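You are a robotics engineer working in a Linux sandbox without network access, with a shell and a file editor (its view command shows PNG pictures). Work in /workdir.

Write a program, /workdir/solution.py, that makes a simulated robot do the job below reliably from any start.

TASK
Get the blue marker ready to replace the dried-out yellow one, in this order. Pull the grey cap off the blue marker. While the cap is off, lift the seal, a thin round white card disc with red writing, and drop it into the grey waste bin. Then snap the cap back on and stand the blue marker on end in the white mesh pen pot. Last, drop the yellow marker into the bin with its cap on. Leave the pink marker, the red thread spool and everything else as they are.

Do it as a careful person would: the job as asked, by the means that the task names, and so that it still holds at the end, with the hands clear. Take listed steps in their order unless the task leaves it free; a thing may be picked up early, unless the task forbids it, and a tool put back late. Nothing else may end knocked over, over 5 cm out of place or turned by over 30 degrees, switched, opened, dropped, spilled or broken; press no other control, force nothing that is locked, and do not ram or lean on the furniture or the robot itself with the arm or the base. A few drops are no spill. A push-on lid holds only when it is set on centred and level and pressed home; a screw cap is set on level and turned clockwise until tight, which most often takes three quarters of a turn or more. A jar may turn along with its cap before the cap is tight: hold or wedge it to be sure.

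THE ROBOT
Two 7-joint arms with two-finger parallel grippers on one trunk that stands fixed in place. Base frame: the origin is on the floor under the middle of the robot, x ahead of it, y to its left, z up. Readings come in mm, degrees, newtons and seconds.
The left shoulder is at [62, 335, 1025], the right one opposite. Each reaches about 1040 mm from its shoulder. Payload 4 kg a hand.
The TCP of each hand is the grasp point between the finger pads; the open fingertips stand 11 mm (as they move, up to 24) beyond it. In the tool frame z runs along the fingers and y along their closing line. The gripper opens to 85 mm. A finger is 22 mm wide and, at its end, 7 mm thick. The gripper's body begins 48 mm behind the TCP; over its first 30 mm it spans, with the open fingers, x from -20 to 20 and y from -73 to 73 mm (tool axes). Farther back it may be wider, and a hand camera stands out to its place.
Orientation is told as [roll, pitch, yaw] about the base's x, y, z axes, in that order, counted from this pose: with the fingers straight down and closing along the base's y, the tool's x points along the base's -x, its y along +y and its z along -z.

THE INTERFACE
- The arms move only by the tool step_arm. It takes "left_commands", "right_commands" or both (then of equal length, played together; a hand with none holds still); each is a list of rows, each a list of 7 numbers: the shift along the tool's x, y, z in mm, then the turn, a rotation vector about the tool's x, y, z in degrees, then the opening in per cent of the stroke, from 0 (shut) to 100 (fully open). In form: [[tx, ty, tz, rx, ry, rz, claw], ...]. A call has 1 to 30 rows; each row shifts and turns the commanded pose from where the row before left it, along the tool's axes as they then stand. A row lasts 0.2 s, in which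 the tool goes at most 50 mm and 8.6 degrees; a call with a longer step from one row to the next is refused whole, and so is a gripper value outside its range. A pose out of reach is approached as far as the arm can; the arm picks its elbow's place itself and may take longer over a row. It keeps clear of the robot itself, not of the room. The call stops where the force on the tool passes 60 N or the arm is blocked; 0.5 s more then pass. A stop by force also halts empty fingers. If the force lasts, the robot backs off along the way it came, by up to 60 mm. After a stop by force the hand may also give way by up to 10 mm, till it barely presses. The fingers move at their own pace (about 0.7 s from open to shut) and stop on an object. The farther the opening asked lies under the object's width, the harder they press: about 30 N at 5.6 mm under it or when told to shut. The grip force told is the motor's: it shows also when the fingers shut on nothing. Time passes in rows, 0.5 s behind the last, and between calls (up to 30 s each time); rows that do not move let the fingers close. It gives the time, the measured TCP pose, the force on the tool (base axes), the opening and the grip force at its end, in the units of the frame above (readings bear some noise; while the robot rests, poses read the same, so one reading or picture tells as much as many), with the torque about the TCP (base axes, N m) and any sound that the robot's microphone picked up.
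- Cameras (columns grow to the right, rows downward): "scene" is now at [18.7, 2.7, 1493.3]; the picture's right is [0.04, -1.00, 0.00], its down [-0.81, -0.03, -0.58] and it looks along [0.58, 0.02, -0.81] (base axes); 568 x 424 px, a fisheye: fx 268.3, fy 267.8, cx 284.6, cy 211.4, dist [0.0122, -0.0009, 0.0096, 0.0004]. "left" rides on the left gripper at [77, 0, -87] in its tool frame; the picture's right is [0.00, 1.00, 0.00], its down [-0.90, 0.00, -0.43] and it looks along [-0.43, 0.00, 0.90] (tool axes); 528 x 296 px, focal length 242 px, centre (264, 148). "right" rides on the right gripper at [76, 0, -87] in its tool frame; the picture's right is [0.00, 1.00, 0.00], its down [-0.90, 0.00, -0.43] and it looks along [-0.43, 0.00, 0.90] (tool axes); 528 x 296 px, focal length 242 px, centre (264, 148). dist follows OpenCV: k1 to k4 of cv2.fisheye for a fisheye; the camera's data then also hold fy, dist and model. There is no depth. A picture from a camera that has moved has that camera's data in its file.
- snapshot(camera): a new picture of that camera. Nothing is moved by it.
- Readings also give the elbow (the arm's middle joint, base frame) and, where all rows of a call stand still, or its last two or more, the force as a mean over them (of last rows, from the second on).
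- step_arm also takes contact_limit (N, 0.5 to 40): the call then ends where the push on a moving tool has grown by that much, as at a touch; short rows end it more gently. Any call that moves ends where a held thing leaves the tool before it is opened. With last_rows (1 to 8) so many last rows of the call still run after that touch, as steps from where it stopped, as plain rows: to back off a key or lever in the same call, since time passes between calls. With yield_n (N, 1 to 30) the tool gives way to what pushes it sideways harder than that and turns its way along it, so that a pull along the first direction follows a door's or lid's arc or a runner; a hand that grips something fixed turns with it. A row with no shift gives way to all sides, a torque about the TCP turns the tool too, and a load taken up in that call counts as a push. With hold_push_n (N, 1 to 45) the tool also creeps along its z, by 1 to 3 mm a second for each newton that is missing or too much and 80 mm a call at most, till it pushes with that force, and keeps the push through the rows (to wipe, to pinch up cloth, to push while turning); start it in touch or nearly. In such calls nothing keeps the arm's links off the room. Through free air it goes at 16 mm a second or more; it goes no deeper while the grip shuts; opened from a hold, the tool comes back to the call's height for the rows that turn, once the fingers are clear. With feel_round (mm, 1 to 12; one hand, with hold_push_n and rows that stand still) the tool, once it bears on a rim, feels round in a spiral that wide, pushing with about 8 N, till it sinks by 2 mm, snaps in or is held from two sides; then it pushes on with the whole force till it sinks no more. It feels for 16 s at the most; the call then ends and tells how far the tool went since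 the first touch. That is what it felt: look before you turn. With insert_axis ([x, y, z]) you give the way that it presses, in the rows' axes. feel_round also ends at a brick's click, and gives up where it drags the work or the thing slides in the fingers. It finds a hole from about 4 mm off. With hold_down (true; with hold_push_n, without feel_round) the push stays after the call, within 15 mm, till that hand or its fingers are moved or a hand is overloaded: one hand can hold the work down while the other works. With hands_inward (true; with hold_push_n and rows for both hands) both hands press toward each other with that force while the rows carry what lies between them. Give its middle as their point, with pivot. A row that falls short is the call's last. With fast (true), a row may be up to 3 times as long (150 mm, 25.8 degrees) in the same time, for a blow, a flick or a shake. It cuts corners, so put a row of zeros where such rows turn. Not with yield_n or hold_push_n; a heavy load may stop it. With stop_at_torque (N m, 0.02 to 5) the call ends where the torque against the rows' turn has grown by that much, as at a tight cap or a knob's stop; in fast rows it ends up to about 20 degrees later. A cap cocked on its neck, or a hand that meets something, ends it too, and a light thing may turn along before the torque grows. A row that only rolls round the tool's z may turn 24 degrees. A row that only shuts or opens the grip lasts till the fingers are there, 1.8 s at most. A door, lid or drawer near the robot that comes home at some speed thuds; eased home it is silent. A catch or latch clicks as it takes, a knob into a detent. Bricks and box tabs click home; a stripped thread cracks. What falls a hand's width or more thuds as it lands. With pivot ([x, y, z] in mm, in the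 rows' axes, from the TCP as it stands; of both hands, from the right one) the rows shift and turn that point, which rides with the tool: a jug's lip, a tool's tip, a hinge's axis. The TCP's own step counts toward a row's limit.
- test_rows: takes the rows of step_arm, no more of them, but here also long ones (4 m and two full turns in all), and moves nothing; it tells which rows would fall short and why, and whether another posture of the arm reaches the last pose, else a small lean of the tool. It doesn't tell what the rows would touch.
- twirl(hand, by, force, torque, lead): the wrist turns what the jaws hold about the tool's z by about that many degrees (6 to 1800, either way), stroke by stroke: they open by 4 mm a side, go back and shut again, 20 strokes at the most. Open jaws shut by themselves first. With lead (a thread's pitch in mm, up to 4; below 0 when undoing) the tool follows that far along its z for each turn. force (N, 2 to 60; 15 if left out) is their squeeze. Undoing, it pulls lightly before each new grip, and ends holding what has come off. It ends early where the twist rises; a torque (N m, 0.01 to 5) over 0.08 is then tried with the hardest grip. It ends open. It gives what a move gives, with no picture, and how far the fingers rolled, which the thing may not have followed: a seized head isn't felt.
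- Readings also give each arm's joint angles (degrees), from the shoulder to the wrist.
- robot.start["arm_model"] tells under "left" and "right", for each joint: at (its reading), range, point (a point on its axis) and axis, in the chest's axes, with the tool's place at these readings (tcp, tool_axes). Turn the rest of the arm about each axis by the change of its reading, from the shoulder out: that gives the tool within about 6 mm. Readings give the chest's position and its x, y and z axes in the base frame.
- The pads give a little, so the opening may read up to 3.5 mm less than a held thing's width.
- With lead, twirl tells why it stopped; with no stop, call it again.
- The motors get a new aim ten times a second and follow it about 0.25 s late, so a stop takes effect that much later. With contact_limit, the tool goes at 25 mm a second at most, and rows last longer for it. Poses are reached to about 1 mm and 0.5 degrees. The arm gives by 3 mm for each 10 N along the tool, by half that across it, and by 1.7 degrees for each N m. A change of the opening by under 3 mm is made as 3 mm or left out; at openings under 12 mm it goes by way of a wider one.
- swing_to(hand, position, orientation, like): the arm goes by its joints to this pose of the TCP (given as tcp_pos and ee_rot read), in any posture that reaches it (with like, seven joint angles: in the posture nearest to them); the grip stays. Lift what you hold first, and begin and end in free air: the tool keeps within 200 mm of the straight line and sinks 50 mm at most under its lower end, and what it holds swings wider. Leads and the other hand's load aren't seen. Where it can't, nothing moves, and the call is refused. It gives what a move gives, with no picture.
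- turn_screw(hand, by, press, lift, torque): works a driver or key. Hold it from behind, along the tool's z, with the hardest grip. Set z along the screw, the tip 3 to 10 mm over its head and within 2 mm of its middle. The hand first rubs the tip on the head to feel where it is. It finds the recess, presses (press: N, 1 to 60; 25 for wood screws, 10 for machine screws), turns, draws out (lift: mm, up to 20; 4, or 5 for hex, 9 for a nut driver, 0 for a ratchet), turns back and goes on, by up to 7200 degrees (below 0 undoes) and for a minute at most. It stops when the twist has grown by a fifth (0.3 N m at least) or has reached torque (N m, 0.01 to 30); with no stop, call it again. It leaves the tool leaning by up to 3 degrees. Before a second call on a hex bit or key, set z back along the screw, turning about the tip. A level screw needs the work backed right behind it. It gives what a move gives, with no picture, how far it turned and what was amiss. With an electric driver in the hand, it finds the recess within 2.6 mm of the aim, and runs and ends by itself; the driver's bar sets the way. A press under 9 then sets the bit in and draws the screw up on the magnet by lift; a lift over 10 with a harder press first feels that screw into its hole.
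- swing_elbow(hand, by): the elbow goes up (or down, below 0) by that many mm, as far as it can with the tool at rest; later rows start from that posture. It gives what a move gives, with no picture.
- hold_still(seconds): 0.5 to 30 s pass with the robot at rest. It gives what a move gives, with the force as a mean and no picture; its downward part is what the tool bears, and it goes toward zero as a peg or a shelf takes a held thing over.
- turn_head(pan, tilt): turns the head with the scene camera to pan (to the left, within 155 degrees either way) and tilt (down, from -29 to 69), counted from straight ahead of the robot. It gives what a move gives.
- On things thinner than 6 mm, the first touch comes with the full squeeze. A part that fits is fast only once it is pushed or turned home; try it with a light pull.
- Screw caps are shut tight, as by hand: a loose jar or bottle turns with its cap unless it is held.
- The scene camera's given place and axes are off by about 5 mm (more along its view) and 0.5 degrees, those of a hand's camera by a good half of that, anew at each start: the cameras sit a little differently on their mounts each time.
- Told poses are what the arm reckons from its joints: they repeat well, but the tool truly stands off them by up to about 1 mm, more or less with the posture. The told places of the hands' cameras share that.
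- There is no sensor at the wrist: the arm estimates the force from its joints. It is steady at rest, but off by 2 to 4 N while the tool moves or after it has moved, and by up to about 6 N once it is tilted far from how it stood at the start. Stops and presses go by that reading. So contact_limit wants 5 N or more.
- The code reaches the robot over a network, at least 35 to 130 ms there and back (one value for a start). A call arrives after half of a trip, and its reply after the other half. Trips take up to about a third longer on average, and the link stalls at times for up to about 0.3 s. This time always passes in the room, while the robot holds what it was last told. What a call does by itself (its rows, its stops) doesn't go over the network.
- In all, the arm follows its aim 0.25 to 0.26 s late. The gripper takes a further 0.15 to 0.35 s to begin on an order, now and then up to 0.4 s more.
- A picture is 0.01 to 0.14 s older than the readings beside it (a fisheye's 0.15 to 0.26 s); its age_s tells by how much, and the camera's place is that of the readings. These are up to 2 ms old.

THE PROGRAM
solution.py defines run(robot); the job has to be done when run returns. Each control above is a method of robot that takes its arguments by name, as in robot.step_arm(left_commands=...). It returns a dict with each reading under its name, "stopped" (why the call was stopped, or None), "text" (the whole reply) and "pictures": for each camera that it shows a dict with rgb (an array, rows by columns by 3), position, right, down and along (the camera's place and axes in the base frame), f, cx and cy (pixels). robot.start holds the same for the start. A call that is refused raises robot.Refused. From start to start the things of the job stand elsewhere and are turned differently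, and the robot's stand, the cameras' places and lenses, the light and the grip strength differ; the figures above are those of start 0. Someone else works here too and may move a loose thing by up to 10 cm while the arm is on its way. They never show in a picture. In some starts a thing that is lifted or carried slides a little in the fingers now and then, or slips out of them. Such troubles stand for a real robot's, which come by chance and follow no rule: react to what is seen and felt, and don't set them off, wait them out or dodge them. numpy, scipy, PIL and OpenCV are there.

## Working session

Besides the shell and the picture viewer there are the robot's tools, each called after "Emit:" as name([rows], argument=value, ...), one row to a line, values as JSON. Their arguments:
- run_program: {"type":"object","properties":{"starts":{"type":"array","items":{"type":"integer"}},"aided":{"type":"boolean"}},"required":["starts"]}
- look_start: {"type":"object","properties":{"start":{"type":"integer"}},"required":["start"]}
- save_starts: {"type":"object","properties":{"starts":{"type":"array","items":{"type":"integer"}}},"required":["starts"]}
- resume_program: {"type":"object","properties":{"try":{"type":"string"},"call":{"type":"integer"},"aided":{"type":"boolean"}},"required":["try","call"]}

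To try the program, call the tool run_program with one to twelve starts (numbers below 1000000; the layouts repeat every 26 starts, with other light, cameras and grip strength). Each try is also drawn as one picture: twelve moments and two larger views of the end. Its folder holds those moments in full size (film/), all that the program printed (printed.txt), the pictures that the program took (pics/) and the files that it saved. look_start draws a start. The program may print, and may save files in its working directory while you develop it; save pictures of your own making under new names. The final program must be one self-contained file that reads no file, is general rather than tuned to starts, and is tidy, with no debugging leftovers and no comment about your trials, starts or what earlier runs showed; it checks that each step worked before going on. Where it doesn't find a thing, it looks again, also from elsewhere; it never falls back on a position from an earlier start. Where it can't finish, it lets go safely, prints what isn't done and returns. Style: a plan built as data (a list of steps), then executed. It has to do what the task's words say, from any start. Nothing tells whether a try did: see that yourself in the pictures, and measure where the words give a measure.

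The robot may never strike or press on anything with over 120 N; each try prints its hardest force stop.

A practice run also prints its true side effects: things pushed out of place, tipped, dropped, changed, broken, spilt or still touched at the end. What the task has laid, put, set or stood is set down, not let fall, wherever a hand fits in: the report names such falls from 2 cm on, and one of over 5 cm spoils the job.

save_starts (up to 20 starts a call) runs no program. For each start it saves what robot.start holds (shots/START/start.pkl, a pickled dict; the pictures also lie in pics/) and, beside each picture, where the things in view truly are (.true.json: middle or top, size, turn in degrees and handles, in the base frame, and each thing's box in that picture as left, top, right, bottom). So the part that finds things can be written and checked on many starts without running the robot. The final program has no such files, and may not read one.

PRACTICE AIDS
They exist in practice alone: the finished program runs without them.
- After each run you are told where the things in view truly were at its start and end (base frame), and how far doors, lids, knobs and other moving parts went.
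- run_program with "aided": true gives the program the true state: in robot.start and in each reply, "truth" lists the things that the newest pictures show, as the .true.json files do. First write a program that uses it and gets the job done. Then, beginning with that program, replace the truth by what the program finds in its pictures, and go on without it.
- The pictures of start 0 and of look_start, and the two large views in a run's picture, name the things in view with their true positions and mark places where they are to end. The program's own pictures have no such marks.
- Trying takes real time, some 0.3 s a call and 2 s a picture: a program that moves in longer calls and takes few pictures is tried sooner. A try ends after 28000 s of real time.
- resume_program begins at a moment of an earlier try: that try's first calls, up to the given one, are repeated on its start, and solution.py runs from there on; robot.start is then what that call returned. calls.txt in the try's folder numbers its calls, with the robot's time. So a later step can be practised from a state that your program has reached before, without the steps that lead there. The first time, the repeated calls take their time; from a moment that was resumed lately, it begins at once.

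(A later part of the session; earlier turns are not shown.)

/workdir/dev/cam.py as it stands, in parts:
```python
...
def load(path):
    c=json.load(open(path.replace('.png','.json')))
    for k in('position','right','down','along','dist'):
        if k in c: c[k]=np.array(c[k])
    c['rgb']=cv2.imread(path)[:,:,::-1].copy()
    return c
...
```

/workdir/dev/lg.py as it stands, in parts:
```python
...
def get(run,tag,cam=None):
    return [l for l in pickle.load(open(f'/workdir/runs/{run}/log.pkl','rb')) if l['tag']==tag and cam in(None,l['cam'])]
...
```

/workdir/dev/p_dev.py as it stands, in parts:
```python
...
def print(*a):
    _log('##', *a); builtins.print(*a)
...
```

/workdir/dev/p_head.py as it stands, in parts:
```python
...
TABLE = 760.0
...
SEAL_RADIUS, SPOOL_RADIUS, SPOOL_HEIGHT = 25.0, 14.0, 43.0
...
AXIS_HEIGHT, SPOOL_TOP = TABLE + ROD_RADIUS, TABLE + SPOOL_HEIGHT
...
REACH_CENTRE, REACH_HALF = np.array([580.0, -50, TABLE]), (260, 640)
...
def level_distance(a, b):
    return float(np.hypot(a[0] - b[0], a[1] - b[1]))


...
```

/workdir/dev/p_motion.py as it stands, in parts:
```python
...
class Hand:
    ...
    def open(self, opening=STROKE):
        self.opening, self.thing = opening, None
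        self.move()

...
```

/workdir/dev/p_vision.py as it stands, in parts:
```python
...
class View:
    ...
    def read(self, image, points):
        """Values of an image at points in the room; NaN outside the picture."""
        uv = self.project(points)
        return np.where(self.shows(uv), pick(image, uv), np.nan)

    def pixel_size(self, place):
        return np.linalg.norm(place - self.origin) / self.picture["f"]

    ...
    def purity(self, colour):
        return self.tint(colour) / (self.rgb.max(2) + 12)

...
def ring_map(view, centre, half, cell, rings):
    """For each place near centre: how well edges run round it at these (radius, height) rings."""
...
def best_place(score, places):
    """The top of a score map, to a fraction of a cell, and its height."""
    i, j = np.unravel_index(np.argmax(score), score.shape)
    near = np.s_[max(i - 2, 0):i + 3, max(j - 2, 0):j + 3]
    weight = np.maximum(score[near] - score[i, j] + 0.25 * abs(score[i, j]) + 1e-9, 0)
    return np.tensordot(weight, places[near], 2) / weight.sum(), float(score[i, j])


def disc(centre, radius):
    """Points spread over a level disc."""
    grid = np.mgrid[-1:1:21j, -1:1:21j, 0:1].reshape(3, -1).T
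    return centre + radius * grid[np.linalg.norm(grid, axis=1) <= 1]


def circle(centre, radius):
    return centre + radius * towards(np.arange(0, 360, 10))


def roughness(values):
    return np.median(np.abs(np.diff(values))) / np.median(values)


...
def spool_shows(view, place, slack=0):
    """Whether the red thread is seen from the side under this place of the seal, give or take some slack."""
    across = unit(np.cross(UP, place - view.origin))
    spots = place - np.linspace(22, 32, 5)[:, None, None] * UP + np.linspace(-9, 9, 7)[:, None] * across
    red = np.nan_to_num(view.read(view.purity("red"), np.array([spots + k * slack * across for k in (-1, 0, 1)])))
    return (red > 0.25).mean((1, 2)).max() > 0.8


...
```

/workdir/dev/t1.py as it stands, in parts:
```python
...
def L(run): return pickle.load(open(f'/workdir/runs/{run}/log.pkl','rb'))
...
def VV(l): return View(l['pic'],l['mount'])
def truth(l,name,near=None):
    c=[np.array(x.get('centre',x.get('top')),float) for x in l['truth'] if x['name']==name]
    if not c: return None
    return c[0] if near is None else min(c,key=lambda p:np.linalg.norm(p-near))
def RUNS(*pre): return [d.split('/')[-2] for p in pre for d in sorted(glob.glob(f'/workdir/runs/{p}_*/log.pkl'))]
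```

```bash
cd /workdir/dev && sed -n 381,800p p_job.py
```

```text
        potted = stands_in_pot(pot, from_above, self.right.look())
        self.go_home(self.right)
        return potted

    # ----- the seal and the bin

    def look_at_seal(self):
        def pose_for(seal):
            poses = [Pose(seal + 70 * UP, tool_axes(20, 60, 90)).withdrawn(20)]
            poses *= on_spool(seal) and self.searches["seal"] % 2
            poses += [Pose(LOW_FLIGHT * UP, tool_axes(-90, dip)).aimed_at(seal + [12, 0, 0]) for dip in (90, 105, 120)]
            return self.choose(self.left, poses, lambda pose: [HUB["left"], pose],
                               lambda pose: clearance(self.left.balls(), [pose], self.obstacles()))

        view = self.sight("seal", self.left, pose_for)
        if on_spool(self.known["seal"]):
            self.known["spool"] = self.known["seal"]
        return view

    def drag_track(self, seal, x):
        """The way of a fingertip that draws the seal toward that x, round the other things.

        A seal that is propped up on the yellow marker follows the finger only along that marker.
        """
        card, fingers = np.array([[0, 0, 0, SEAL_RADIUS - 3]]), self.left.balls(0)
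        everything, all_but_yellow = self.obstacles(), self.obstacles(but=["yellow"])

        def way_by(*corners):
            return Pose(seal, np.eye(3)).way_through([Pose(seal + corner, np.eye(3)) for corner in corners], 8)

        def card_room(way):
            return min(clearance(card, way[3:] or way, all_but_yellow),
                       clearance(card, way[10:] or way[-1:], everything))

        if self.is_propped(seal):
            ways = [way_by(DRAG * towards(self.known["yellow"].heading + turn)) for turn in (-25, 25, -155, 155)]
        else:
            ways = [way_by((ahead, k * aside, 0), (x - seal[0], k * aside, 0))
                    for aside in range(0, 170, 6) for k in (-1, 1) for ahead in (0, 24)]
        ways = sorted(ways, key=lambda way: way[-1].place[0] / 50 + len(way) - 1.5 * min(card_room(way), 15))[:4]
        touches = [(0, 0, 0)] + [(-9, 0, 0), (9, 0, 0), (0, -9, 0), (0, 9, 0)] * bool(seal[0] - x > DRAG + 20)
        options = [(card_room(way), [fingertip_pose(pose.place + touch, dip) for pose in way])
                   for way in ways for touch in touches for dip in (90, 105, 120)]
        _, track = self.choose(self.left, options, lambda option: [option[1][0], option[1][-1]],
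                               lambda option: min(4 * option[0], clearance(fingers, option[1], all_but_yellow)))
        return track[:1 + int(DRAG / 8)]

    def is_propped(self, seal):
        yellow = self.locate("yellow", self.left).at(np.linspace(-BARREL_LENGTH, CAP_LENGTH, 30))
        return min(level_distance(seal, point) for point in yellow) < SEAL_RADIUS + 3

    def slide_seal(self, x):
        """Put a fingertip on the lying seal and draw it a stretch of the way to that x."""
        left, seal = self.left, self.known["seal"]
        start, *stretch = self.drag_track(seal, x)
        left.open(0)
        self.travel(left, start.raised(30))
        touched = left.move(start.raised(18), start.raised(-6), step=2, touch=6)
        height = left.pose.place[2] - start.place[2]
        if not touched or height > 2 * ROD_RADIUS + 2:
            raise Trouble("the fingertip does not come down on the seal")
        left.stroke(*(pose.raised(height) for pose in [start] * 3 + stretch), force=5)
        self.known["seal"] = seal + stretch[-1].place - start.place
        left.open()

    def free_seal(self):
        """See to it that the seal's rim stands free of its spool or the table. Gives the reach of that support."""
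        for _ in range(10):
            view, seal = self.look_at_seal(), self.known["seal"]
            if on_spool(seal):
                return SPOOL_RADIUS
            self.glance(view)
            edge = find_table_edge(view, seal)
            if edge is None:
                raise Trouble("the table's edge is not seen")
            goal = edge + SEAL_RADIUS - OVERHANG
            if seal[0] - goal < 3.5:
                return max(seal[0] - edge, 5)
            self.slide_seal(goal - 3)
        raise Trouble("the seal does not slide to the table's edge")

    def pinch_seal(self):
        """Take the seal by its two faces."""
        support = self.free_seal()
        left, seal = self.left, self.known["seal"]
        opening = AJAR_AT_SPOOL if on_spool(seal) else AJAR_AT_EDGE

        def room(route):
            return clearance(left.balls(opening), route[1:], self.obstacles(but=["seal", "spool"] * on_spool(seal)))

        routes = [pinch_route(seal, support, heading) for heading in (20, 0, -20, 40, -40)]
        route = self.choose(left, routes, lambda route: route, room)
        left.opening, pose = opening, route[-1]
        left.move(*route[:3])
        if on_spool(seal) and not spool_shows(left.look(), seal, slack=10):
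            raise Trouble("the seal has been moved")
        left.move(*route[3:], step=6)
        left.shut("seal", [(*(seal - pose.place) @ pose.axes, SEAL_RADIUS + 8)])
        del self.known["seal"]
        over_bare_table = pose.place + ([-60, -25, 50] if on_spool(seal) else [55, 0, 70])
        left.move(pose.raised(15), Pose(over_bare_table, tool_axes(20, 32, 90)),
                  Pose(over_bare_table + 55 * UP, tool_axes(20, 40, 90)), step=30)
        if not left.holding:
            raise Trouble("the fingers missed the seal")

    def carry_seal(self):
        """Take the seal over the bin's mouth without standing it on edge, where the arm allows that."""
        over = at_height(self.locate("bin", self.left), HIGH_FLIGHT)
        poses = (Pose(over, tool_axes(heading, dip, 90)) for dip in (40, 50, 60) for heading in (20, -10, 50, -40))
        pose = next((pose for pose in poses if self.left.reaches([pose])), None)
        if pose:
            self.travel(self.left, pose)

    def hover_over_bin(self):
        def pose_for(place):
            return Pose(at_height(place, HIGH_FLIGHT), tool_axes(heading_of(place - SHOULDERS["left"]), 80, 90))

        return self.sight("bin", self.left, pose_for)

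    def drop_into_bin(self):
        left, name = self.left, self.left.holding
        self.hover_over_bin()
        above = Pose(at_height(self.known["bin"], HIGH_FLIGHT), left.pose.axes)
        left.move(above, above.raised(BIN_RIM + 20 - HIGH_FLIGHT))
        left.open()
        left.move(above)
        if not self.is_binned(name):
            raise Trouble(f"the {NAMES[name]} is not seen in the bin")

    def is_binned(self, name):
        """For a thing that is neither held nor known to lie elsewhere: whether it is seen in the bin."""
        if name in self.known or self.left.holding:
            return False
        return lies_in_bin(name, self.hover_over_bin(), self.known["bin"])

    # ----- the steps

    def survey(self):
        for hand in (self.right, self.left):
            hand.open()
            hand.swing_home()
        for name, hand in (("bin", self.left), ("pot", self.right), ("blue", self.right),
                           ("yellow", self.left), ("seal", self.left)):
            self.locate(name, hand)
        if on_spool(self.known["seal"]):
            self.known["spool"] = self.known["seal"]

    def uncap(self):
        self.make_room()
        view = self.take(self.left, "blue", BARREL_GRIP)
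        if self.seat is None or not nib_shows(view, "blue", self.known["blue"]):
            self.pull_cap()
        self.let_go(self.left)

    def bin_seal(self):
        if not self.is_binned("seal"):
            if not self.left.holding:
                self.pinch_seal()
                self.carry_seal()
            self.drop_into_bin()

    def recap(self):
        left, right = self.left, self.right

        def cap_is_waiting():
            rod = self.known.get("blue")
            return rod is not None and level_distance(waiting_pose(rod).place, right.pose.place) < 15

        self.go_home(left)
        if not right.holding:
            self.stand_back(right)
            self.take(right, "cap", CAP_GRIP)
            del self.known["cap"]
        if not cap_is_waiting():
            self.go_home(right)
        self.make_room()
        self.take(left, "blue", BARREL_GRIP)
        if not cap_is_waiting():
            self.travel(right, waiting_pose(self.known["blue"]).raised(15))
            right.move(waiting_pose(self.known["blue"]), step=3)
        if not any(map(self.press_cap_on, (0, -1.3, 1.3))):
            self.let_go(right)
            raise Trouble("the cap does not snap on")
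        right.thing, right.load, right.picked_up_at = "blue", rod_balls(CAP_GRIP, "blue"), right.pose
        self.let_go(left)

    def stand_in_pot(self):
        self.go_home(self.left)
        if not self.is_potted():
            if not self.right.holding:
                self.make_room()
                self.take(self.right, "blue", CAP_GRIP)
            self.known.pop("blue", None)
            self.lower_into_pot()
        self.go_home(self.right)

    def bin_yellow(self):
        left = self.left
        if not self.is_binned("yellow"):
            if not left.holding:
                self.locate("yellow", left)
                self.glance(left.look())
                self.take(left, "yellow", self.carry_grip(left, "yellow"))
                del self.known["yellow"]
            self.drop_into_bin()
        self.go_home(left)


@dataclass(frozen=True)
class Step:
    """A part of the job, and the things that stay in the hands between its tries."""
    aim: str
    action: object
    keep: tuple = ()
    tries: int = 6


PLAN = [
    Step("find the things", Job.survey, tries=2),
    Step("pull the cap off the blue marker", Job.uncap),
    Step("drop the seal into the bin", Job.bin_seal, keep=("seal", "cap"), tries=10),
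    Step("snap the cap back on", Job.recap, keep=("cap",)),
    Step("stand the blue marker in the pen pot", Job.stand_in_pot),
    Step("drop the yellow marker into the bin", Job.bin_yellow, keep=("yellow",)),
]


def succeeds(aim, action):
    try:
        action()
        return True
    except Exception as trouble:
        print(f"Could not {aim}: {trouble}.")
        return False


def clear_hands(job, keep=()):
    for hand in (job.right, job.left):
        if hand.holding not in keep:
            succeeds(f"take the {hand.side} hand clear", partial(job.stand_back, hand))


def run(robot):
    job = Job(robot)
    for number, step in enumerate(PLAN):
        for _ in range(step.tries):
            if succeeds(step.aim, partial(step.action, job)):
                break
            clear_hands(job, step.keep)
        else:
            clear_hands(job)
            print("Not done:", "; ".join(left_over.aim for left_over in PLAN[number:]) + ".")
            return
    print("The job is done.")
```

```bash
cd /workdir/dev && cat t1.py t35.py t42.py t48.py t47.py p_dev.py
```

```text
exec(open('/workdir/dev/p_head.py').read()+open('/workdir/dev/p_vision.py').read()+open('/workdir/dev/p_motion.py').read()+open('/workdir/dev/p_job.py').read())
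from lg import sheet,get
import time,glob,pickle
np.set_printoptions(precision=1,suppress=True,linewidth=190)
def L(run): return pickle.load(open(f'/workdir/runs/{run}/log.pkl','rb'))
def N(run,n): return [l for l in L(run) if l['n']==n][0]
def VV(l): return View(l['pic'],l['mount'])
def truth(l,name,near=None):
    c=[np.array(x.get('centre',x.get('top')),float) for x in l['truth'] if x['name']==name]
    if not c: return None
    return c[0] if near is None else min(c,key=lambda p:np.linalg.norm(p-near))
def RUNS(*pre): return [d.split('/')[-2] for p in pre for d in sorted(glob.glob(f'/workdir/runs/{p}_*/log.pkl'))]
exec(open('t1.py').read())
from multiprocessing import Pool
def one(r):
    out=[]; S=None; n=0
    for l in L(r):
        s=truth(l,'round greeting topper'); S=s if s is not None else S
        if not any(k in l['tag'] for k in ('locate','look_at_seal','survey','watch<take<bin','sight<pinch')): continue
        if l['cam']=='scene': continue
        v=VV(l); p=find_seal(v,REACH_CENTRE,REACH_HALF); n+=1
        if p is not None and (S is None or level_distance(S,p)>7 or abs(S[2]-p[2])>15): out.append(f"WRONG {r} {l['n']} {l['tag'][:16]} {p} {S} px{v.pixel_size(p):.1f}")
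        if p is None and s is not None and s[2]<810 and v.pixel_size(s)<2.1 and 'bin' not in l['tag']: out.append(f"miss {r} {l['n']} {l['tag'][:16]} {S} px{v.pixel_size(s):.1f}")
    return out
with Pool(2) as p:
    for o in p.map(one,RUNS('013','017','018')):
        for x in o: print(x)
exec(open('t1.py').read())
from multiprocessing import Pool
def feats(v,p):
    face=disc(p,SEAL_RADIUS-4); pale=v.rgb.min(2)
    red=np.nan_to_num(v.read(v.purity('red'),face))
    inner=v.read(pale,p+(SEAL_RADIUS-4.5)*towards(np.arange(0,360,10)))
    rough=np.nanmedian(np.abs(np.diff(inner)))/np.nanmedian(inner)
    spread=(np.nanpercentile(inner,90)-np.nanpercentile(inner,10))/np.nanmedian(inner)
    core=np.nan_to_num(v.read(v.purity('red'),disc(p,16)))
    return [red.max(),np.percentile(core,92)-np.median(core),rough,spread,spool_shows(v,p)]
def one(r):
    out=[]; S=None
    for l in L(r):
        if not l.get('truth'): continue
        s=truth(l,'round greeting topper'); S=s if s is not None else S
        if not any(k in l['tag'] for k in ('locate','look_at_seal','survey')): continue
        if l['cam']=='scene' or 'mount' not in l: continue
        v=VV(l); close='look_at_seal' in l['tag'].split('<')[1:2]
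        centre,half=(at_height(S,803),130) if close and S is not None else (REACH_CENTRE,REACH_HALF)
        score,places=ring_map(v,centre,half,1.5,[(SEAL_RADIUS,SPOOL_TOP)])
        for _ in range(3):
            p,q=best_place(score,places)
            if q>0.2 and v.pixel_size(p)<2.7 and looks_like_seal(v,p):
                ok=S is not None and np.linalg.norm(S-p)<7
                out.append((r,l['n'],close,ok,q,v.pixel_size(p),*feats(v,p),p))
            score[np.linalg.norm(places-p,axis=-1)<25]=0
    return out
import warnings; warnings.simplefilter('ignore')
with Pool(2) as p: R=sum(p.map(one,RUNS(*['%03d'%i for i in range(11,26)])),[])
pickle.dump(R,open('/tmp/seal_feats.pkl','wb'))
exec(open('t1.py').read())
import sys
run,a,b=sys.argv[1],int(sys.argv[2]),int(sys.argv[3]); S=np.array([float(sys.argv[4]),float(sys.argv[5]),760.])
ims=[]
for l in L(run):
    if a<=l['n']<=b:
        v=VV(l); score,places=ring_map(v,S,20,1.5,[(SEAL_RADIUS,TABLE)]); p,q=best_place(score,places)
        pale=v.rgb.min(2); inner,outer=(v.read(pale,circle(p,SEAL_RADIUS+by)) for by in (-5,6))
        print(l['n'],l['cam'],l['tag'][:22],p,'q %.2f px %.2f'%(q,v.pixel_size(p)),'paler %.2f rough %.3f p80 %.0f'%((inner>1.07*outer).mean(),roughness(inner),np.percentile(inner,80)),find_seal(v,S,150))
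        u=v.project(S).astype(int); im=np.pad(l['pic']['rgb'],((50,50),(50,50),(0,0))); u=np.clip(u,0,[im.shape[1]-101,im.shape[0]-101]); ims.append(im[u[1]:u[1]+100,u[0]:u[0]+100])
sheet(ims,6,sc=2.5)
import sys,re
from kin import Kin
exec(open('t1.py').read())
st=pickle.load(open(sorted(glob.glob('/workdir/shots/*/start.pkl'))[0],'rb'))
K={h[0]:Kin(st,h) for h in ('left','right')}
def gaps(h,q,obst):
    _,_,P,_=K[h].fk(q); t=np.linspace(0,1,12)[:,None]
    pts=np.vstack([P[1]+(P[3]-P[1])*t,P[3]+(P[5]-P[3])*t])
    return clearance(np.c_[pts,np.full(24,48)],[Pose(np.zeros(3),np.eye(3))],obst),P[3]
rows=[]
for r in RUNS(*sys.argv[1:]):
    txt=open(f'/workdir/runs/{r}/log.txt').read(); b=None
    for l in L(r):
        b=truth(l,'waste bin') if l['truth'] else None
        if b is not None: break
    if b is None: continue
    best={}
    for m in re.finditer(r'^(\d+) ([lr]) (\S+) .*? q \[([^\]]*)\]',txt,re.M):
        if m[2]!='l': continue
        q=np.array(m[4].split(),float); g,e=gaps('l',q,[(b[0],b[1],92,120,1030)])
        k='<'.join(m[3].split('<')[-2:])
        rows.append((g,r,m[1],m[3],q,e,b[:2]))
rows.sort(key=lambda x:x[0]); seen=set(); n=0
for x in rows:
    if x[1] in seen: continue
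    seen.add(x[1]); n+=1
    print('%.0f'%x[0],x[1],x[2],x[3][:34],x[4].astype(int),np.round(x[5]).astype(int),x[6])
    if n>=16: break


# ------------------------------------------------ development logging only
import builtins, json, pickle
_run = run
def _log(*a):
    with open('log.txt', 'a') as f: f.write(' '.join(map(str, a)) + '\n')
def print(*a):
    _log('##', *a); builtins.print(*a)
np.set_printoptions(precision=1, suppress=True, linewidth=200)
FAULTS = []
def _inject(s, name, k, tag):
    f = s.fault
    if f and name == 'step_arm' and f[0] == 'drop':
        side = 'left' if 'left_commands' in k else 'right'; rows = k[side + '_commands']; hand = getattr(s.job, side)
        if hand.holding == f[1] and hand.pose.place[2] + (40 if 'travel' in tag or 'pinch' in tag else 0) > hand.picked_up_at.place[2] + 20 and any(rows[0][:6]):
            if len(rows) <= f[2]: f[2] -= len(rows)
            else:
                n = f[2]; s.fault = s.more.pop() if s.more else None
                rows = [list(r) for r in rows[:n + 3]] + [[0.0] * 7]
                for r in rows[n:]: r[6] = 12 if f[1] == 'seal' else 35
                s.r.step_arm(**{side + '_commands': rows}); s.n += 1
                r = dict(s.r.step_arm(**{side + '_commands': [[0.0] * 7]})); r['stopped'] = 'INJECTED: the held thing left the tool'
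                return r
    return getattr(s.r, name)(**k)
class _Spy:
    def __init__(s, r):
        s.r, s.start, s.Refused, s.n, s.T, s.pics = r, r.start, r.Refused, 0, {}, []
        s.rng = np.random.default_rng(int(sum(p['rgb'].sum() for p in r.start.get('pictures', {}).values())))
        s.fault, s.more = FAULTS[s.rng.integers(len(FAULTS))](s.rng) if FAULTS else None, []
        if s.fault: print('FAULT', s.fault)
    def __getattr__(s, name):
        import sys
        def call(**k):
            f = sys._getframe(1); st = []
            while f and len(st) < 12:
                st.append(f.f_code.co_name); f = f.f_back
            st = [x for x in st if x not in ('move', 'look', 'succeeds', 'run', '<genexpr>', '<lambda>', '<module>', 'main', 'wrapped', '_run_code', '_run_module_as_main')][:3]
            tag = '<'.join(st)
            try: r = _inject(s, name, k, tag)
            except s.Refused as e:
                _log(s.n, name, tag, 'REFUSED', e); raise
            s.n += 1
            if name == 'test_rows':
                if 'every row' not in r['text']: _log(s.n, 'test', tag, r['text'][:260].replace('\n', ' '))
            elif name == 'snapshot':
                c = k['camera']; s.pics.append(dict(n=s.n, tag=tag, cam=c, pic=r['pictures'][c], truth=r.get('truth'), known=repr(s.job.known), mount=getattr(s.job, c).mount if c != 'scene' else np.zeros(4)))
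                tr = [f"{t['name'][:10]}{[round(x) for x in t.get('centre', t.get('top'))]}/{t.get('yaw')}/{t.get('tilt')}" for t in r.get('truth') or [] if t['name'] in ('marker', 'marker cap', 'pen pot', 'waste bin', 'round greeting topper', 'thread spool') and t.get('centre', t.get('top'))[0] < 860]
                new = [t for t in tr if t.split('/')[0] not in s.T]; s.T.update({t.split('/')[0]: 1 for t in tr}); _log(s.n, 'snap', c, tag, *new)
            elif name != 'turn_head':
                h = k.get('hand') or ('left' if 'left_commands' in k else 'right')
                ex = [x for x in r['text'].split('\n') if not x.startswith(('left', 'right', 'chest', 'head', 'clock'))]
                _log(s.n, h[0], tag, r['clock'], np.array(r[h + '_tcp_pos']), 'F', r[h + '_ft_force'], 'w', r[h + '_grip_width'], 'q', np.round(r[h + '_joint angles']).astype(int), *ex)
            return r
        return call
def _wrap(name):
    f = getattr(Job, name)
    def wrapped(self, *a, **k):
        had = name == 'locate' and a[0] in self.known
        r = f(self, *a, **k)
        if had: return r
        th = self.known.get(a[0]) if a and isinstance(a[0], str) else None
        _log('   =', name, '' if isinstance(r, View) or name == 'locate' else np.round(r, 2) if isinstance(r, tuple) else r, f'{th.at(-39)} {th.heading:.1f}' if isinstance(th, Rod) else '' if th is None else th)
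        return r
    setattr(Job, name, wrapped)
for _n in ('watch', 'sight', 'locate', 'cap_gap', 'carry_grip', 'work_spot', 'press_cap_on', 'is_potted', 'is_binned', 'slide_seal'): _wrap(_n)
_init = Job.__init__
_fte = find_table_edge
def find_table_edge(*a):
    r = _fte(*a); _log('   = edge', r); return r
def _i(self, robot): _init(self, robot); robot.job = self
Job.__init__ = _i
def run(robot):
    open('log.txt', 'w').close(); spy = _Spy(robot)
    try: _run(spy)
    finally: pickle.dump(spy.pics, open('log.pkl', 'wb'))
```

```bash
cd /workdir/dev && grep -n "##\|snap\|= locate" ../runs/034_start308/log.txt | cut -c1-170 | head -70
```

```text
5:5 snap left look_from<locate<survey marker[650, -152, 768]/-90.0/90 round gree[650, -10, 803]/-90.0/0 pen pot[539, -407, 764]/145.0/None marker[630, 88, 768]/-90.0/90 w
6:   = locate  [ 574.4  294.1 1030. ]
7:6 snap right look_from<locate<survey
8:   = locate  [ 538.7 -405.8  764. ]
9:7 snap right look_from<locate<survey
10:   = locate  [ 651.4 -151.6  768. ] -89.6
11:8 snap left look_from<locate<survey
12:10 snap scene overview<locate<survey
13:   = locate  [645.7  82.9 768. ] -90.5
14:11 snap left look_from<locate<survey
15:   = locate  [648.5 -16.1 803. ]
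16:13 snap scene overview<make_room<uncap
18:16 snap left watch<take<uncap thread spo[650, -10, 781]/-90.0/0 marker cap[650, -209, 768]/-90.0/90 marker cap[630, 31, 768]/-90.0/90
21:18 snap left watch<take<uncap
27:24 snap right watch<take<pull_cap
32:28 snap right watch<cap_gap<pull_cap
37:31 snap right watch<pull_cap<uncap marker cap[651, -258, 768]/-104.0/90
44:38 snap left sight<look_at_seal<free_seal marker cap[651, -259, 768]/-89.0/90
47:41 snap left pinch_seal<bin_seal
49:43 snap left _where<_shut2<pinch_seal
50:## in 34.4 (0, array([-27.4,   6.8,  19.9])) ([650.0, -10.0, 781.0], 0) [-0.4, 0.9, 3.1]
52:45 snap left _where<_shut2<pinch_seal round gree[652, -8, 810]/-87.0/18
53:## shut 0.3 (18, array([-28.6,  -0.6,  20.1])) ([650.0, -10.0, 781.0], 0) [-0.3, 0.7, 3.1]
56:## Could not drop the seal into the bin: stopped in row 12 (left hand): the held thing left the tool; the commanded pose is now the measured one.
63:58 snap left sight<hover_over_bin<is_binned round gree[596, 149, 760]/90.0/180
66:60 snap scene overview<locate<sight
68:63 snap left look_from<locate<sight
72:69 snap left look_from<locate<sight
75:74 snap scene overview<locate<sight
76:76 snap scene overview<locate<sight
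77:77 snap left look_from<locate<sight
78:## Could not drop the seal into the bin: the seal is nowhere to be seen.
80:80 snap left sight<hover_over_bin<is_binned
84:83 snap left look_from<locate<sight
87:   = locate  [597.3 147.1 760. ]
89:90 snap left sight<look_at_seal<free_seal
100:102 snap left sight<look_at_seal<free_seal round gree[529, 150, 760]/89.0/180
111:114 snap left sight<look_at_seal<free_seal round gree[480, 150, 760]/88.0/180 waste bin[576, 300, 895]/-90.0/0
116:118 snap left _where<_shut2<pinch_seal
117:## in 44.0 (180, array([-1.3,  7.9, 39.5])) ([650.0, -10.0, 781.0], 0) [-1.0, 0.3, 3.2]
119:120 snap left _where<_shut2<pinch_seal round gree[484, 151, 767]/89.0/163
120:## shut 0.3 (163, array([-0.9,  0.1, 41. ])) ([650.0, -10.0, 781.0], 0) [-1.0, 0.4, 3.6]
123:## Could not drop the seal into the bin: stopped in row 12 (left hand): the held thing left the tool; the commanded pose is now the measured one.
130:133 snap left sight<hover_over_bin<is_binned round gree[597, 128, 760]/89.0/180
134:136 snap left look_from<locate<sight
137:   = locate  [599.5 127.2 760. ]
139:143 snap left sight<look_at_seal<free_seal
150:155 snap left sight<look_at_seal<free_seal round gree[531, 129, 760]/88.0/180
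161:167 snap left sight<look_at_seal<free_seal round gree[481, 128, 760]/88.0/180
172:179 snap left sight<look_at_seal<free_seal round gree[476, 129, 760]/87.0/180
177:183 snap left _where<_shut2<pinch_seal
178:## in 44.3 (180, array([-0.2,  9.4, 35. ])) ([650.0, -10.0, 781.0], 0) [0.2, 0.3, 2.8]
180:185 snap left _where<_shut2<pinch_seal round gree[481, 131, 768]/89.0/162
181:## shut 0.3 (162, array([-1. ,  0.1, 38. ])) ([650.0, -10.0, 781.0], 0) [1.0, 0.0, 3.2]
183:## Could not drop the seal into the bin: stopped in row 6 (left hand): the held thing left the tool; the commanded pose is now the measured one.
190:195 snap left sight<hover_over_bin<is_binned round gree[521, 120, 760]/94.0/180
193:197 snap scene overview<locate<sight
194:199 snap scene overview<locate<sight
196:202 snap left look_from<locate<sight
197:204 snap scene overview<locate<sight
199:207 snap left look_from<locate<sight
202:   = locate  [521.7 118.5 760. ]
204:214 snap left sight<look_at_seal<free_seal
205:216 snap scene overview<locate<sight
208:220 snap left look_from<locate<sight
209:222 snap scene overview<locate<sight
211:225 snap left look_from<locate<sight
215:231 snap left look_from<locate<sight
218:   = locate  [523.3 118.7 760. ]
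220:238 snap left sight<look_at_seal<free_seal
```

```bash
cd /workdir/dev && grep -n "##\|snap\|= locate" ../runs/034_start308/log.txt | cut -c1-150 | tail -n +71; python t48.py 034_start308 195 240 521 120 2>&1 | grep -v Warn
```

```text
231:250 snap left sight<look_at_seal<free_seal round gree[483, 120, 760]/93.0/180
242:262 snap left sight<look_at_seal<free_seal round gree[475, 120, 760]/93.0/180
247:266 snap left _where<_shut2<pinch_seal
248:## in 44.0 (180, array([-0.5,  9.2, 34.2])) ([650.0, -10.0, 781.0], 0) [-1.2, -0.2, 3.1]
250:268 snap left _where<_shut2<pinch_seal round gree[480, 122, 768]/94.0/162
251:## shut 0.3 (162, array([-0.7,  0.1, 36.6])) ([650.0, -10.0, 781.0], 0) [-0.9, -0.2, 2.7]
253:## Could not drop the seal into the bin: stopped in row 6 (left hand): the held thing left the tool; the commanded pose is now the measured one.
260:278 snap left sight<hover_over_bin<is_binned round gree[559, 125, 760]/117.0/0
264:281 snap left look_from<locate<sight
265:283 snap scene overview<locate<sight
267:286 snap left look_from<locate<sight
270:   = locate  [558.6 124.  760. ]
272:293 snap left sight<look_at_seal<free_seal
283:305 snap left sight<look_at_seal<free_seal round gree[497, 126, 760]/116.0/0
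294:317 snap left sight<look_at_seal<free_seal round gree[481, 125, 760]/116.0/0
305:329 snap left sight<look_at_seal<free_seal round gree[475, 124, 760]/116.0/0
310:333 snap left _where<_shut2<pinch_seal
311:## in 44.3 (0, array([-0.6,  8.6, 34.4])) ([650.0, -10.0, 781.0], 0) [0.5, 1.7, 2.3]
313:335 snap left _where<_shut2<pinch_seal round gree[479, 126, 768]/116.0/17
314:## shut 0.3 (17, array([-1.1, -0.4, 36.2])) ([650.0, -10.0, 781.0], 0) [0.6, 1.9, 2.5]
317:340 snap left _where<_dib2<bin_seal round gree[604, 311, 1104]/115.0/41
318:## carried 0.3 (41, array([-1.9, -0.8, 40.5])) ([650.0, -10.0, 781.0], 0) [-0.9, -0.1, 2.3]
320:343 snap left sight<hover_over_bin<drop_into_bin round gree[582, 299, 1090]/87.0/81
326:349 snap left sight<hover_over_bin<is_binned round gree[551, 301, 764]/92.0/0
329:## The job is done.
195 left sight<hover_over_bin<i [503. 102. 760.] q 0.00 px 1.94 paler 0.00 rough nan p80 nan None
197 scene overview<locate<sight [532.4 110.7 760. ] q 0.71 px 3.39 paler 1.00 rough 0.003 p80 213 None
199 scene overview<locate<sight [535.9 123.5 760. ] q 0.72 px 3.38 paler 1.00 rough 0.003 p80 215 None
202 left look_from<locate<sight [519.9 114.8 760. ] q 0.42 px 2.39 paler 0.64 rough 0.005 p80 198 None
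204 scene overview<locate<sight [535.7 116.1 760. ] q 0.77 px 3.37 paler 1.00 rough 0.004 p80 218 None
207 left look_from<locate<sight [521.7 118.4 760. ] q 0.52 px 1.97 paler 0.75 rough 0.004 p80 212 [521.7 118.4 760. ]
214 left sight<look_at_seal<fre [520.2 119.  760. ] q 0.44 px 1.02 paler 0.67 rough 0.005 p80 177 None
216 scene overview<locate<sight [535.5 123.7 760. ] q 0.73 px 3.37 paler 1.00 rough 0.005 p80 207 None
220 left look_from<locate<sight [520.3 114.9 760. ] q 0.28 px 2.39 paler 0.47 rough 0.005 p80 192 None
222 scene overview<locate<sight [535.6 116.3 760. ] q 0.78 px 3.37 paler 1.00 rough 0.004 p80 218 None
225 left look_from<locate<sight [521.8 118.  760. ] q 0.22 px 1.97 paler 0.42 rough 0.003 p80 190 None
231 left look_from<locate<sight [523.4 118.6 760. ] q 0.50 px 2.06 paler 0.75 rough 0.005 p80 189 [523.4 118.6 760. ]
238 left sight<look_at_seal<fre [520.2 118.7 760. ] q 0.58 px 1.02 paler 0.83 rough 0.005 p80 191 [520.2 118.7 760. ]
```

View /workdir/pics/a.png

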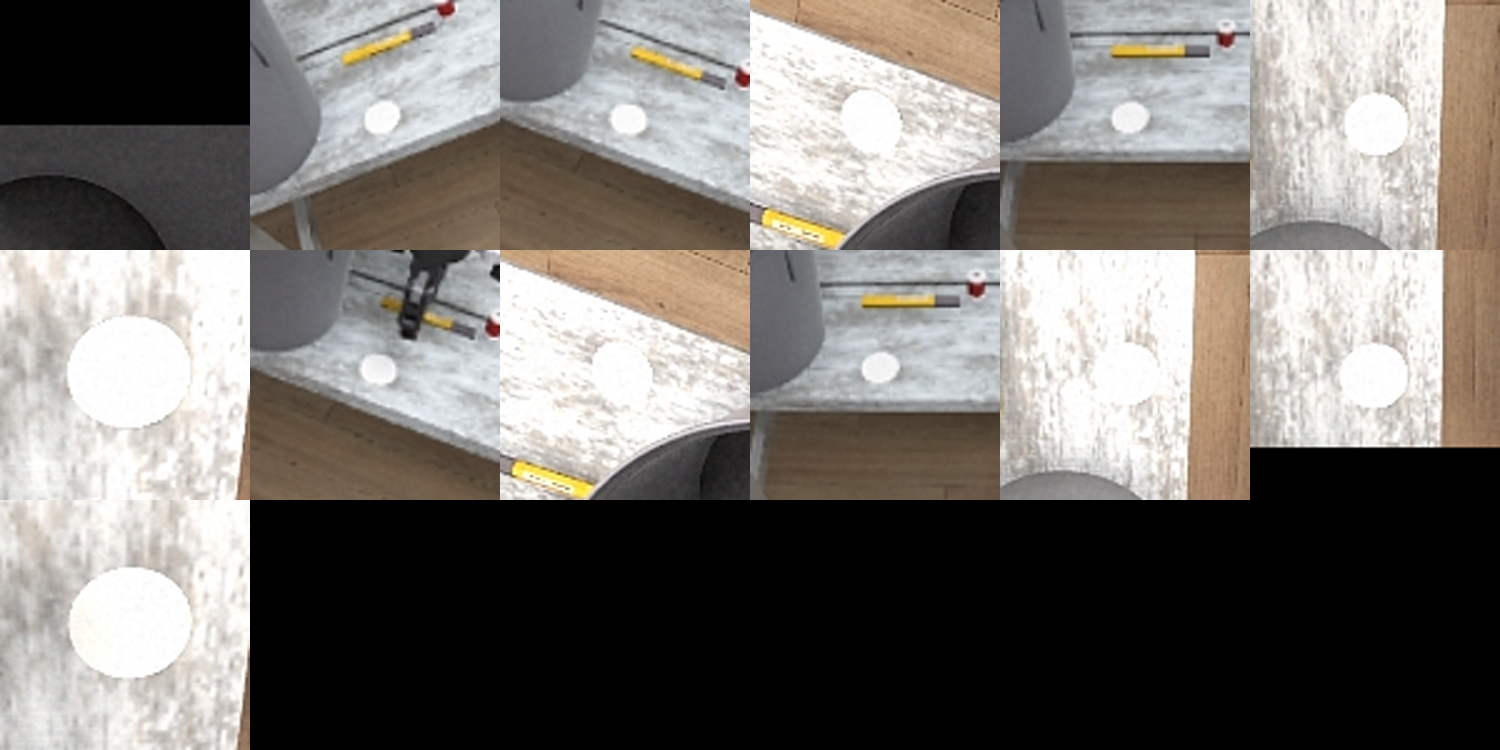

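```bash
cd /workdir/dev && cat > t49.py <<'E'
exec(open('t1.py').read())
from multiprocessing import Pool
import warnings; warnings.simplefilter('ignore')
def one(r):
    out=[]; S=None
    try: LL=L(r)
    except Exception: return out
    for l in LL:
        if not l.get('truth') or 'mount' not in l: continue
        s=truth(l,'round greeting topper'); S=s if s is not None else S
        if S is None: continue
        if not any(k in l['tag'] for k in ('locate','look_at_seal','survey','overview')): continue
        v=VV(l)
        for z in (TABLE,AXIS_HEIGHT,SPOOL_TOP):
            score,places=ring_map(v,REACH_CENTRE,REACH_HALF,1.5,[(SEAL_RADIUS,z)])
            for _ in range(3):
                p,q=best_place(score,places)
                score[np.linalg.norm(places-p,axis=-1)<25]=0
                if q<0.2: continue
                face,pale=disc(p,SEAL_RADIUS-4),v.rgb.min(2)
                red=np.nan_to_num(v.read(v.purity('red'),face))
                if np.percentile(np.nan_to_num(v.read(pale,face)),35)<70 or np.median(red)>0.15: continue
                inner,outer=(v.read(pale,circle(p,SEAL_RADIUS+by)) for by in (-5,6))
                out.append((r,l['n'],l['cam'],z,level_distance(S,p),S[2],q,v.pixel_size(p),(inner>1.07*outer).mean(),(inner>1.02*outer).mean(),(inner>1.0*outer).mean(),roughness(inner),np.percentile(inner,80),red.max(),spool_shows(v,p),p))
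    return out
with Pool(2) as p: R=sum(p.map(one,RUNS('013','017','018','022','023','024','025','026','027','034')),[])
pickle.dump(R,open('/tmp/seal_c.pkl','wb')); print(len(R))
E
ls ../runs | cut -c1-3 | sort | uniq -c | tr '\n' ' '; nproc; time python t49.py
```

```text
      1 002       1 004       1 005       1 006       1 007       8 008       1 009       1 010       8 011      12 012      12 013       1 014       1 015       1 016      10 017      10 018       6 019       1 020       1 021       8 022       1 023       6 024       8 025       6 026       8 027       1 028       1 029       1 030      12 031       1 032       1 033       4 034 2
4363
real	4m47.629s
user	8m46.580s
sys	0m30.827s
```

```bash
cd /workdir/dev && cat > t50.py <<'E'
import pickle,numpy as np
np.set_printoptions(precision=1,suppress=True,linewidth=190)
R=pickle.load(open('/tmp/seal_c.pkl','rb'))
# r,n,cam,z,d,Sz,q,px,p107,p102,p100,rough,p80,redmax,spool,p
def fmt(x): return '%s %d %s z%d d%.0f Sz%.0f q%.2f px%.2f | %.2f %.2f %.2f r%.3f p%.0f'%x[:13]+' %s'%x[15]
T=[x for x in R if x[3]<800]
def ok(x): return x[4]<(25 if x[2]=='scene' else 9) and x[5]<780
print('scene true',sum(1 for x in T if x[2]=='scene' and ok(x)))
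sc=[x for x in T if x[2]=='scene' and x[8]>0.7 and x[11]<0.02 and x[12]>125]
print('true q',np.percentile([x[6] for x in sc if ok(x)],[0,5,25,50,75,100])*100)
for x in sorted([x for x in sc if not ok(x)],key=lambda x:-x[6])[:12]: print('F',fmt(x))
print('hand false with relaxed paler')
H=[x for x in T if x[2]!='scene' and x[7]<2.7 and x[12]>125 and x[6]>max(0.35,0.25*x[7]-0.13)]
for x in sorted([x for x in H if not ok(x) and x[9]>0.6 and x[11]<0.02],key=lambda x:x[11])[:20]: print('F',fmt(x))
print('hand true missed now')
for x in [x for x in H if ok(x) and x[3]==760 and not (x[8]>0.7 and x[11]<0.02)][:30]: print('M',fmt(x))
E
python t50.py
```

```text
scene true 109
true q [52.5 54.3 58.6 63.2 72.6 78.9]
F 025_start150 58 scene z768 d32 Sz803 q0.83 px3.54 | 1.00 1.00 1.00 r0.007 p235 [630.2  49.1 768. ]
F 025_start150 58 scene z760 d38 Sz803 q0.83 px3.58 | 1.00 1.00 1.00 r0.007 p236 [636.8  49.5 760. ]
F 025_start150 60 scene z768 d32 Sz803 q0.83 px3.54 | 1.00 1.00 1.00 r0.007 p234 [630.8  49.2 768. ]
F 022_start135 11 scene z768 d26 Sz803 q0.82 px3.40 | 1.00 1.00 1.00 r0.007 p233 [572.8   2.8 768. ]
F 022_start135 11 scene z760 d32 Sz803 q0.81 px3.44 | 1.00 1.00 1.00 r0.007 p232 [578.9   2.8 760. ]
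F 026_start149 10 scene z768 d36 Sz803 q0.81 px3.54 | 1.00 1.00 1.00 r0.007 p234 [633.5   2.  768. ]
F 026_start149 68 scene z768 d36 Sz803 q0.81 px3.54 | 1.00 1.00 1.00 r0.009 p234 [633.5   2.1 768. ]
F 026_start146 67 scene z768 d35 Sz803 q0.81 px3.55 | 1.00 1.00 1.00 r0.005 p245 [634.1 -53.  768. ]
F 017_start120 10 scene z768 d29 Sz803 q0.81 px3.54 | 1.00 1.00 1.00 r0.008 p236 [629.4 -60.7 768. ]
F 026_start149 10 scene z760 d42 Sz803 q0.81 px3.58 | 1.00 1.00 1.00 r0.008 p234 [640.2   2.  760. ]
F 026_start146 64 scene z768 d35 Sz803 q0.81 px3.55 | 1.00 1.00 1.00 r0.005 p245 [634.2 -53.  768. ]
F 025_start150 60 scene z760 d39 Sz803 q0.81 px3.58 | 1.00 1.00 1.00 r0.008 p234 [637.4  49.7 760. ]
hand false with relaxed paler
F 027_start158 5 left z760 d22 Sz803 q0.62 px2.57 | 1.00 1.00 1.00 r0.000 p225 [563.1  22.6 760. ]
F 013_start108 6 right z760 d31 Sz803 q0.55 px2.67 | 1.00 1.00 1.00 r0.000 p201 [670.2 -37.1 760. ]
F 027_start158 5 left z768 d18 Sz803 q0.68 px2.53 | 1.00 1.00 1.00 r0.001 p225 [560.9  26.1 768. ]
F 013_start108 6 right z768 d24 Sz803 q0.64 px2.63 | 1.00 1.00 1.00 r0.001 p201 [666.7 -42.3 768. ]
F 027_start157 9 left z760 d27 Sz803 q0.68 px2.69 | 1.00 1.00 1.00 r0.001 p246 [561.7 -34.5 760. ]
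F 027_start157 8 left z768 d22 Sz803 q0.74 px2.65 | 1.00 1.00 1.00 r0.001 p252 [559.5 -30.1 768. ]
F 027_start158 10 left z760 d23 Sz803 q0.68 px2.57 | 1.00 1.00 1.00 r0.001 p234 [562.4  20.7 760. ]
F 027_start158 10 left z768 d19 Sz803 q0.73 px2.53 | 1.00 1.00 1.00 r0.001 p234 [560.1  24.2 768. ]
F 013_start101 6 right z768 d20 Sz803 q0.66 px2.66 | 0.97 1.00 1.00 r0.001 p183 [610.5   7.1 768. ]
F 022_start136 7 right z768 d30 Sz803 q0.69 px2.63 | 1.00 1.00 1.00 r0.001 p218 [669.2 -36.5 768. ]
F 027_start157 8 left z760 d27 Sz803 q0.68 px2.69 | 1.00 1.00 1.00 r0.001 p252 [561.7 -34.4 760. ]
F 027_start157 9 left z768 d22 Sz803 q0.74 px2.65 | 1.00 1.00 1.00 r0.001 p246 [559.5 -30.2 768. ]
F 024_start143 9 left z768 d23 Sz803 q0.62 px2.68 | 0.97 1.00 1.00 r0.001 p225 [611.4 -30.  768. ]
F 025_start153 11 left z768 d26 Sz803 q0.63 px2.68 | 1.00 1.00 1.00 r0.001 p229 [612.8 -32.8 768. ]
F 026_start153 11 left z768 d26 Sz803 q0.63 px2.68 | 1.00 1.00 1.00 r0.001 p229 [612.8 -32.7 768. ]
F 026_start146 60 right z768 d25 Sz803 q0.71 px2.56 | 1.00 1.00 1.00 r0.001 p230 [611.3 -38.  768. ]
F 026_start146 60 right z760 d31 Sz803 q0.58 px2.60 | 1.00 1.00 1.00 r0.001 p230 [614.5 -32.8 760. ]
F 024_start145 7 right z760 d34 Sz803 q0.61 px2.61 | 1.00 1.00 1.00 r0.002 p201 [615.5 -30.3 760. ]
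F 017_start121 16 left z768 d11 Sz803 q0.37 px1.95 | 0.75 0.78 0.86 r0.002 p203 [660.1 -62.9 768. ]
F 022_start136 7 right z760 d37 Sz803 q0.59 px2.68 | 1.00 1.00 1.00 r0.002 p218 [673.  -31.1 760. ]
hand true missed now
M 017_start122 119 left z760 d4 Sz769 q0.51 px2.55 | 0.64 0.72 0.72 r0.011 p228 [520.3  -2.3 760. ]
M 017_start122 203 left z760 d4 Sz769 q0.51 px2.55 | 0.69 0.69 0.69 r0.017 p230 [520.5  -2.  760. ]
M 034_start308 63 left z760 d2 Sz760 q0.42 px2.03 | 0.61 0.75 0.89 r0.003 p181 [597.7 147.4 760. ]
M 034_start308 69 left z760 d3 Sz760 q0.44 px2.14 | 0.47 0.56 0.67 r0.004 p170 [599.  147.7 760. ]
M 034_start308 143 left z760 d0 Sz760 q0.56 px1.02 | 0.67 0.83 0.92 r0.007 p185 [596.9 127.5 760. ]
M 034_start308 214 left z760 d1 Sz760 q0.46 px1.02 | 0.67 0.78 0.94 r0.005 p177 [520.2 118.9 760. ]
```

```bash
cd /workdir/dev && cat > t50.py <<'E'
import pickle,numpy as np
from collections import defaultdict
np.set_printoptions(precision=1,suppress=True,linewidth=190)
R=pickle.load(open('/tmp/seal_c.pkl','rb'))
# r,n,cam,z,d,Sz,q,px,p107,p102,p100,rough,p80,redmax,spool,p
def fmt(x): return '%s %d %s z%d d%.0f Sz%.0f q%.2f px%.2f | %.2f %.2f %.2f r%.3f p%.0f'%x[:13]+' %s'%x[15]
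T=[x for x in R if x[3]<800]
far=[x for x in T if x[4]>60 and x[12]>125]
print('scene far false')
for x in sorted([x for x in far if x[2]=='scene' and x[8]>0.5 and x[11]<0.02],key=lambda x:-x[6])[:8]: print('F',fmt(x))
print('hand far false, smooth')
for x in sorted([x for x in far if x[2]!='scene' and x[7]<2.7 and x[11]<0.01 and x[8]>0.3],key=lambda x:-x[6])[:12]: print('F',fmt(x))
print('scene on-spool false')
for x in sorted([x for x in R if x[3]>800 and x[2]=='scene' and x[4]>60 and (x[13]>0.1 or x[14])],key=lambda x:-x[6])[:6]: print('F',fmt(x))
G=defaultdict(list)
for x in R:
    if x[2]=='scene' and x[4]<60: G[x[:2]].append(x)
on=[];off=[]
for k,g in G.items():
    s=max([x[6] for x in g if x[3]>800 and (x[13]>0.1 or x[14])],default=0); t=max([x[6] for x in g if x[3]<800 and x[8]>.7 and x[11]<.02],default=0)
    (on if 795<g[0][5]<810 else off).append((s,t,max([x[14] for x in g if x[3]>800],default=0)))
on,off=np.array(on),np.array(off); np.set_printoptions(precision=2)
print(len(on),'on: s',np.percentile(on[:,0],[0,5,50,100]),'s-t',np.percentile(on[:,0]-on[:,1],[0,5,25,50,100]),on[:,2].mean())
print(len(off),'off: s',np.percentile(off[:,0],[0,50,95,100]),'t',np.percentile(off[:,1],[0,5,25,50,100]),'s-t',np.percentile(off[:,0]-off[:,1],[0,50,95,100]),off[:,2].mean())
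E
python t50.py
```

```text
scene far false
F 013_start103 75 scene z760 d901 Sz764 q0.47 px4.51 | 1.00 1.00 1.00 r0.020 p206 [ 791.5 -575.1  760. ]
F 018_start207 79 scene z760 d916 Sz764 q0.44 px4.58 | 1.00 1.00 1.00 r0.013 p209 [ 807.3 -594.   760. ]
F 025_start146 94 scene z760 d544 Sz803 q0.43 px4.44 | 0.75 0.81 0.92 r0.006 p194 [ 755.4 -582.3  760. ]
F 027_start155 80 scene z760 d622 Sz763 q0.39 px4.60 | 1.00 1.00 1.00 r0.015 p188 [ 806.6 -603.4  760. ]
F 013_start110 8 scene z760 d329 Sz803 q0.37 px4.17 | 0.56 0.61 0.64 r0.020 p159 [838.9 209.7 760. ]
F 013_start100 8 scene z768 d532 Sz803 q0.37 px4.04 | 0.64 0.72 0.78 r0.019 p126 [633.3 521.9 768. ]
F 026_start151 300 scene z768 d235 Sz764 q0.36 px4.05 | 0.58 0.72 0.75 r0.019 p126 [634.3 527.9 768. ]
F 026_start152 280 scene z760 d826 Sz764 q0.33 px4.07 | 0.56 0.83 0.86 r0.012 p191 [ 654.8 -522.5  760. ]
hand far false, smooth
F 018_start207 7 right z760 d427 Sz803 q0.44 px2.66 | 0.75 0.78 0.89 r0.007 p236 [ 821. -401.  760.]
F 018_start207 7 right z768 d424 Sz803 q0.44 px2.62 | 0.75 0.81 0.89 r0.007 p236 [ 814.4 -400.3  768. ]
F 018_start207 6 right z760 d426 Sz803 q0.42 px2.66 | 0.78 0.78 0.81 r0.010 p234 [ 818.7 -401.7  760. ]
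F 026_start149 64 right z768 d549 Sz803 q0.42 px2.54 | 0.67 0.75 0.86 r0.004 p168 [ 746.2 -538.8  768. ]
F 018_start207 6 right z768 d424 Sz803 q0.42 px2.62 | 0.78 0.78 0.83 r0.009 p234 [ 812.3 -401.5  768. ]
F 018_start205 6 right z768 d552 Sz803 q0.42 px2.56 | 0.69 0.72 0.75 r0.009 p161 [ 746.3 -542.3  768. ]
F 018_start205 7 right z768 d548 Sz803 q0.42 px2.54 | 0.67 0.72 0.78 r0.008 p162 [ 743.3 -539.3  768. ]
F 018_start205 7 right z760 d552 Sz803 q0.41 px2.58 | 0.69 0.75 0.81 r0.008 p162 [ 748.7 -541.9  760. ]
F 025_start151 7 right z760 d550 Sz803 q0.41 px2.68 | 0.72 0.72 0.83 r0.004 p157 [ 800.5 -539.   760. ]
F 026_start149 63 right z760 d554 Sz803 q0.41 px2.60 | 0.69 0.75 0.83 r0.005 p167 [ 755.1 -542.2  760. ]
F 017_start125 7 right z768 d547 Sz803 q0.40 px2.67 | 0.69 0.72 0.83 r0.008 p153 [ 795.4 -537.5  768. ]
F 017_start125 6 right z768 d549 Sz803 q0.40 px2.67 | 0.72 0.78 0.83 r0.008 p154 [ 797.4 -539.3  768. ]
scene on-spool false
F 022_start132 76 scene z803 d561 Sz760 q0.54 px4.11 | 0.00 0.00 0.00 r0.018 p131 [ 736.1 -474.5  803. ]
F 022_start132 197 scene z803 d948 Sz764 q0.54 px4.11 | 0.00 0.00 0.00 r0.026 p131 [ 736.1 -474.4  803. ]
F 018_start205 75 scene z803 d890 Sz764 q0.51 px4.29 | 0.00 0.00 0.00 r0.018 p126 [ 770.5 -534.6  803. ]
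F 013_start101 71 scene z803 d873 Sz764 q0.51 px4.24 | 0.00 0.00 0.03 r0.023 p134 [ 765.8 -510.5  803. ]
F 026_start151 110 scene z803 d723 Sz760 q0.50 px4.43 | 0.00 0.00 0.00 r0.025 p132 [ 830.7 -525.3  803. ]
F 025_start151 110 scene z803 d866 Sz764 q0.50 px4.43 | 0.00 0.00 0.03 r0.029 p131 [ 832.  -525.5  803. ]
165 on: s [0.   0.   0.51 0.83] s-t [-0.83 -0.78 -0.75 -0.05  0.06] 0.0
55 off: s [0.   0.   0.66 0.7 ] t [0.52 0.54 0.59 0.63 0.79] s-t [-0.79 -0.6  -0.04 -0.03] 0.0
```

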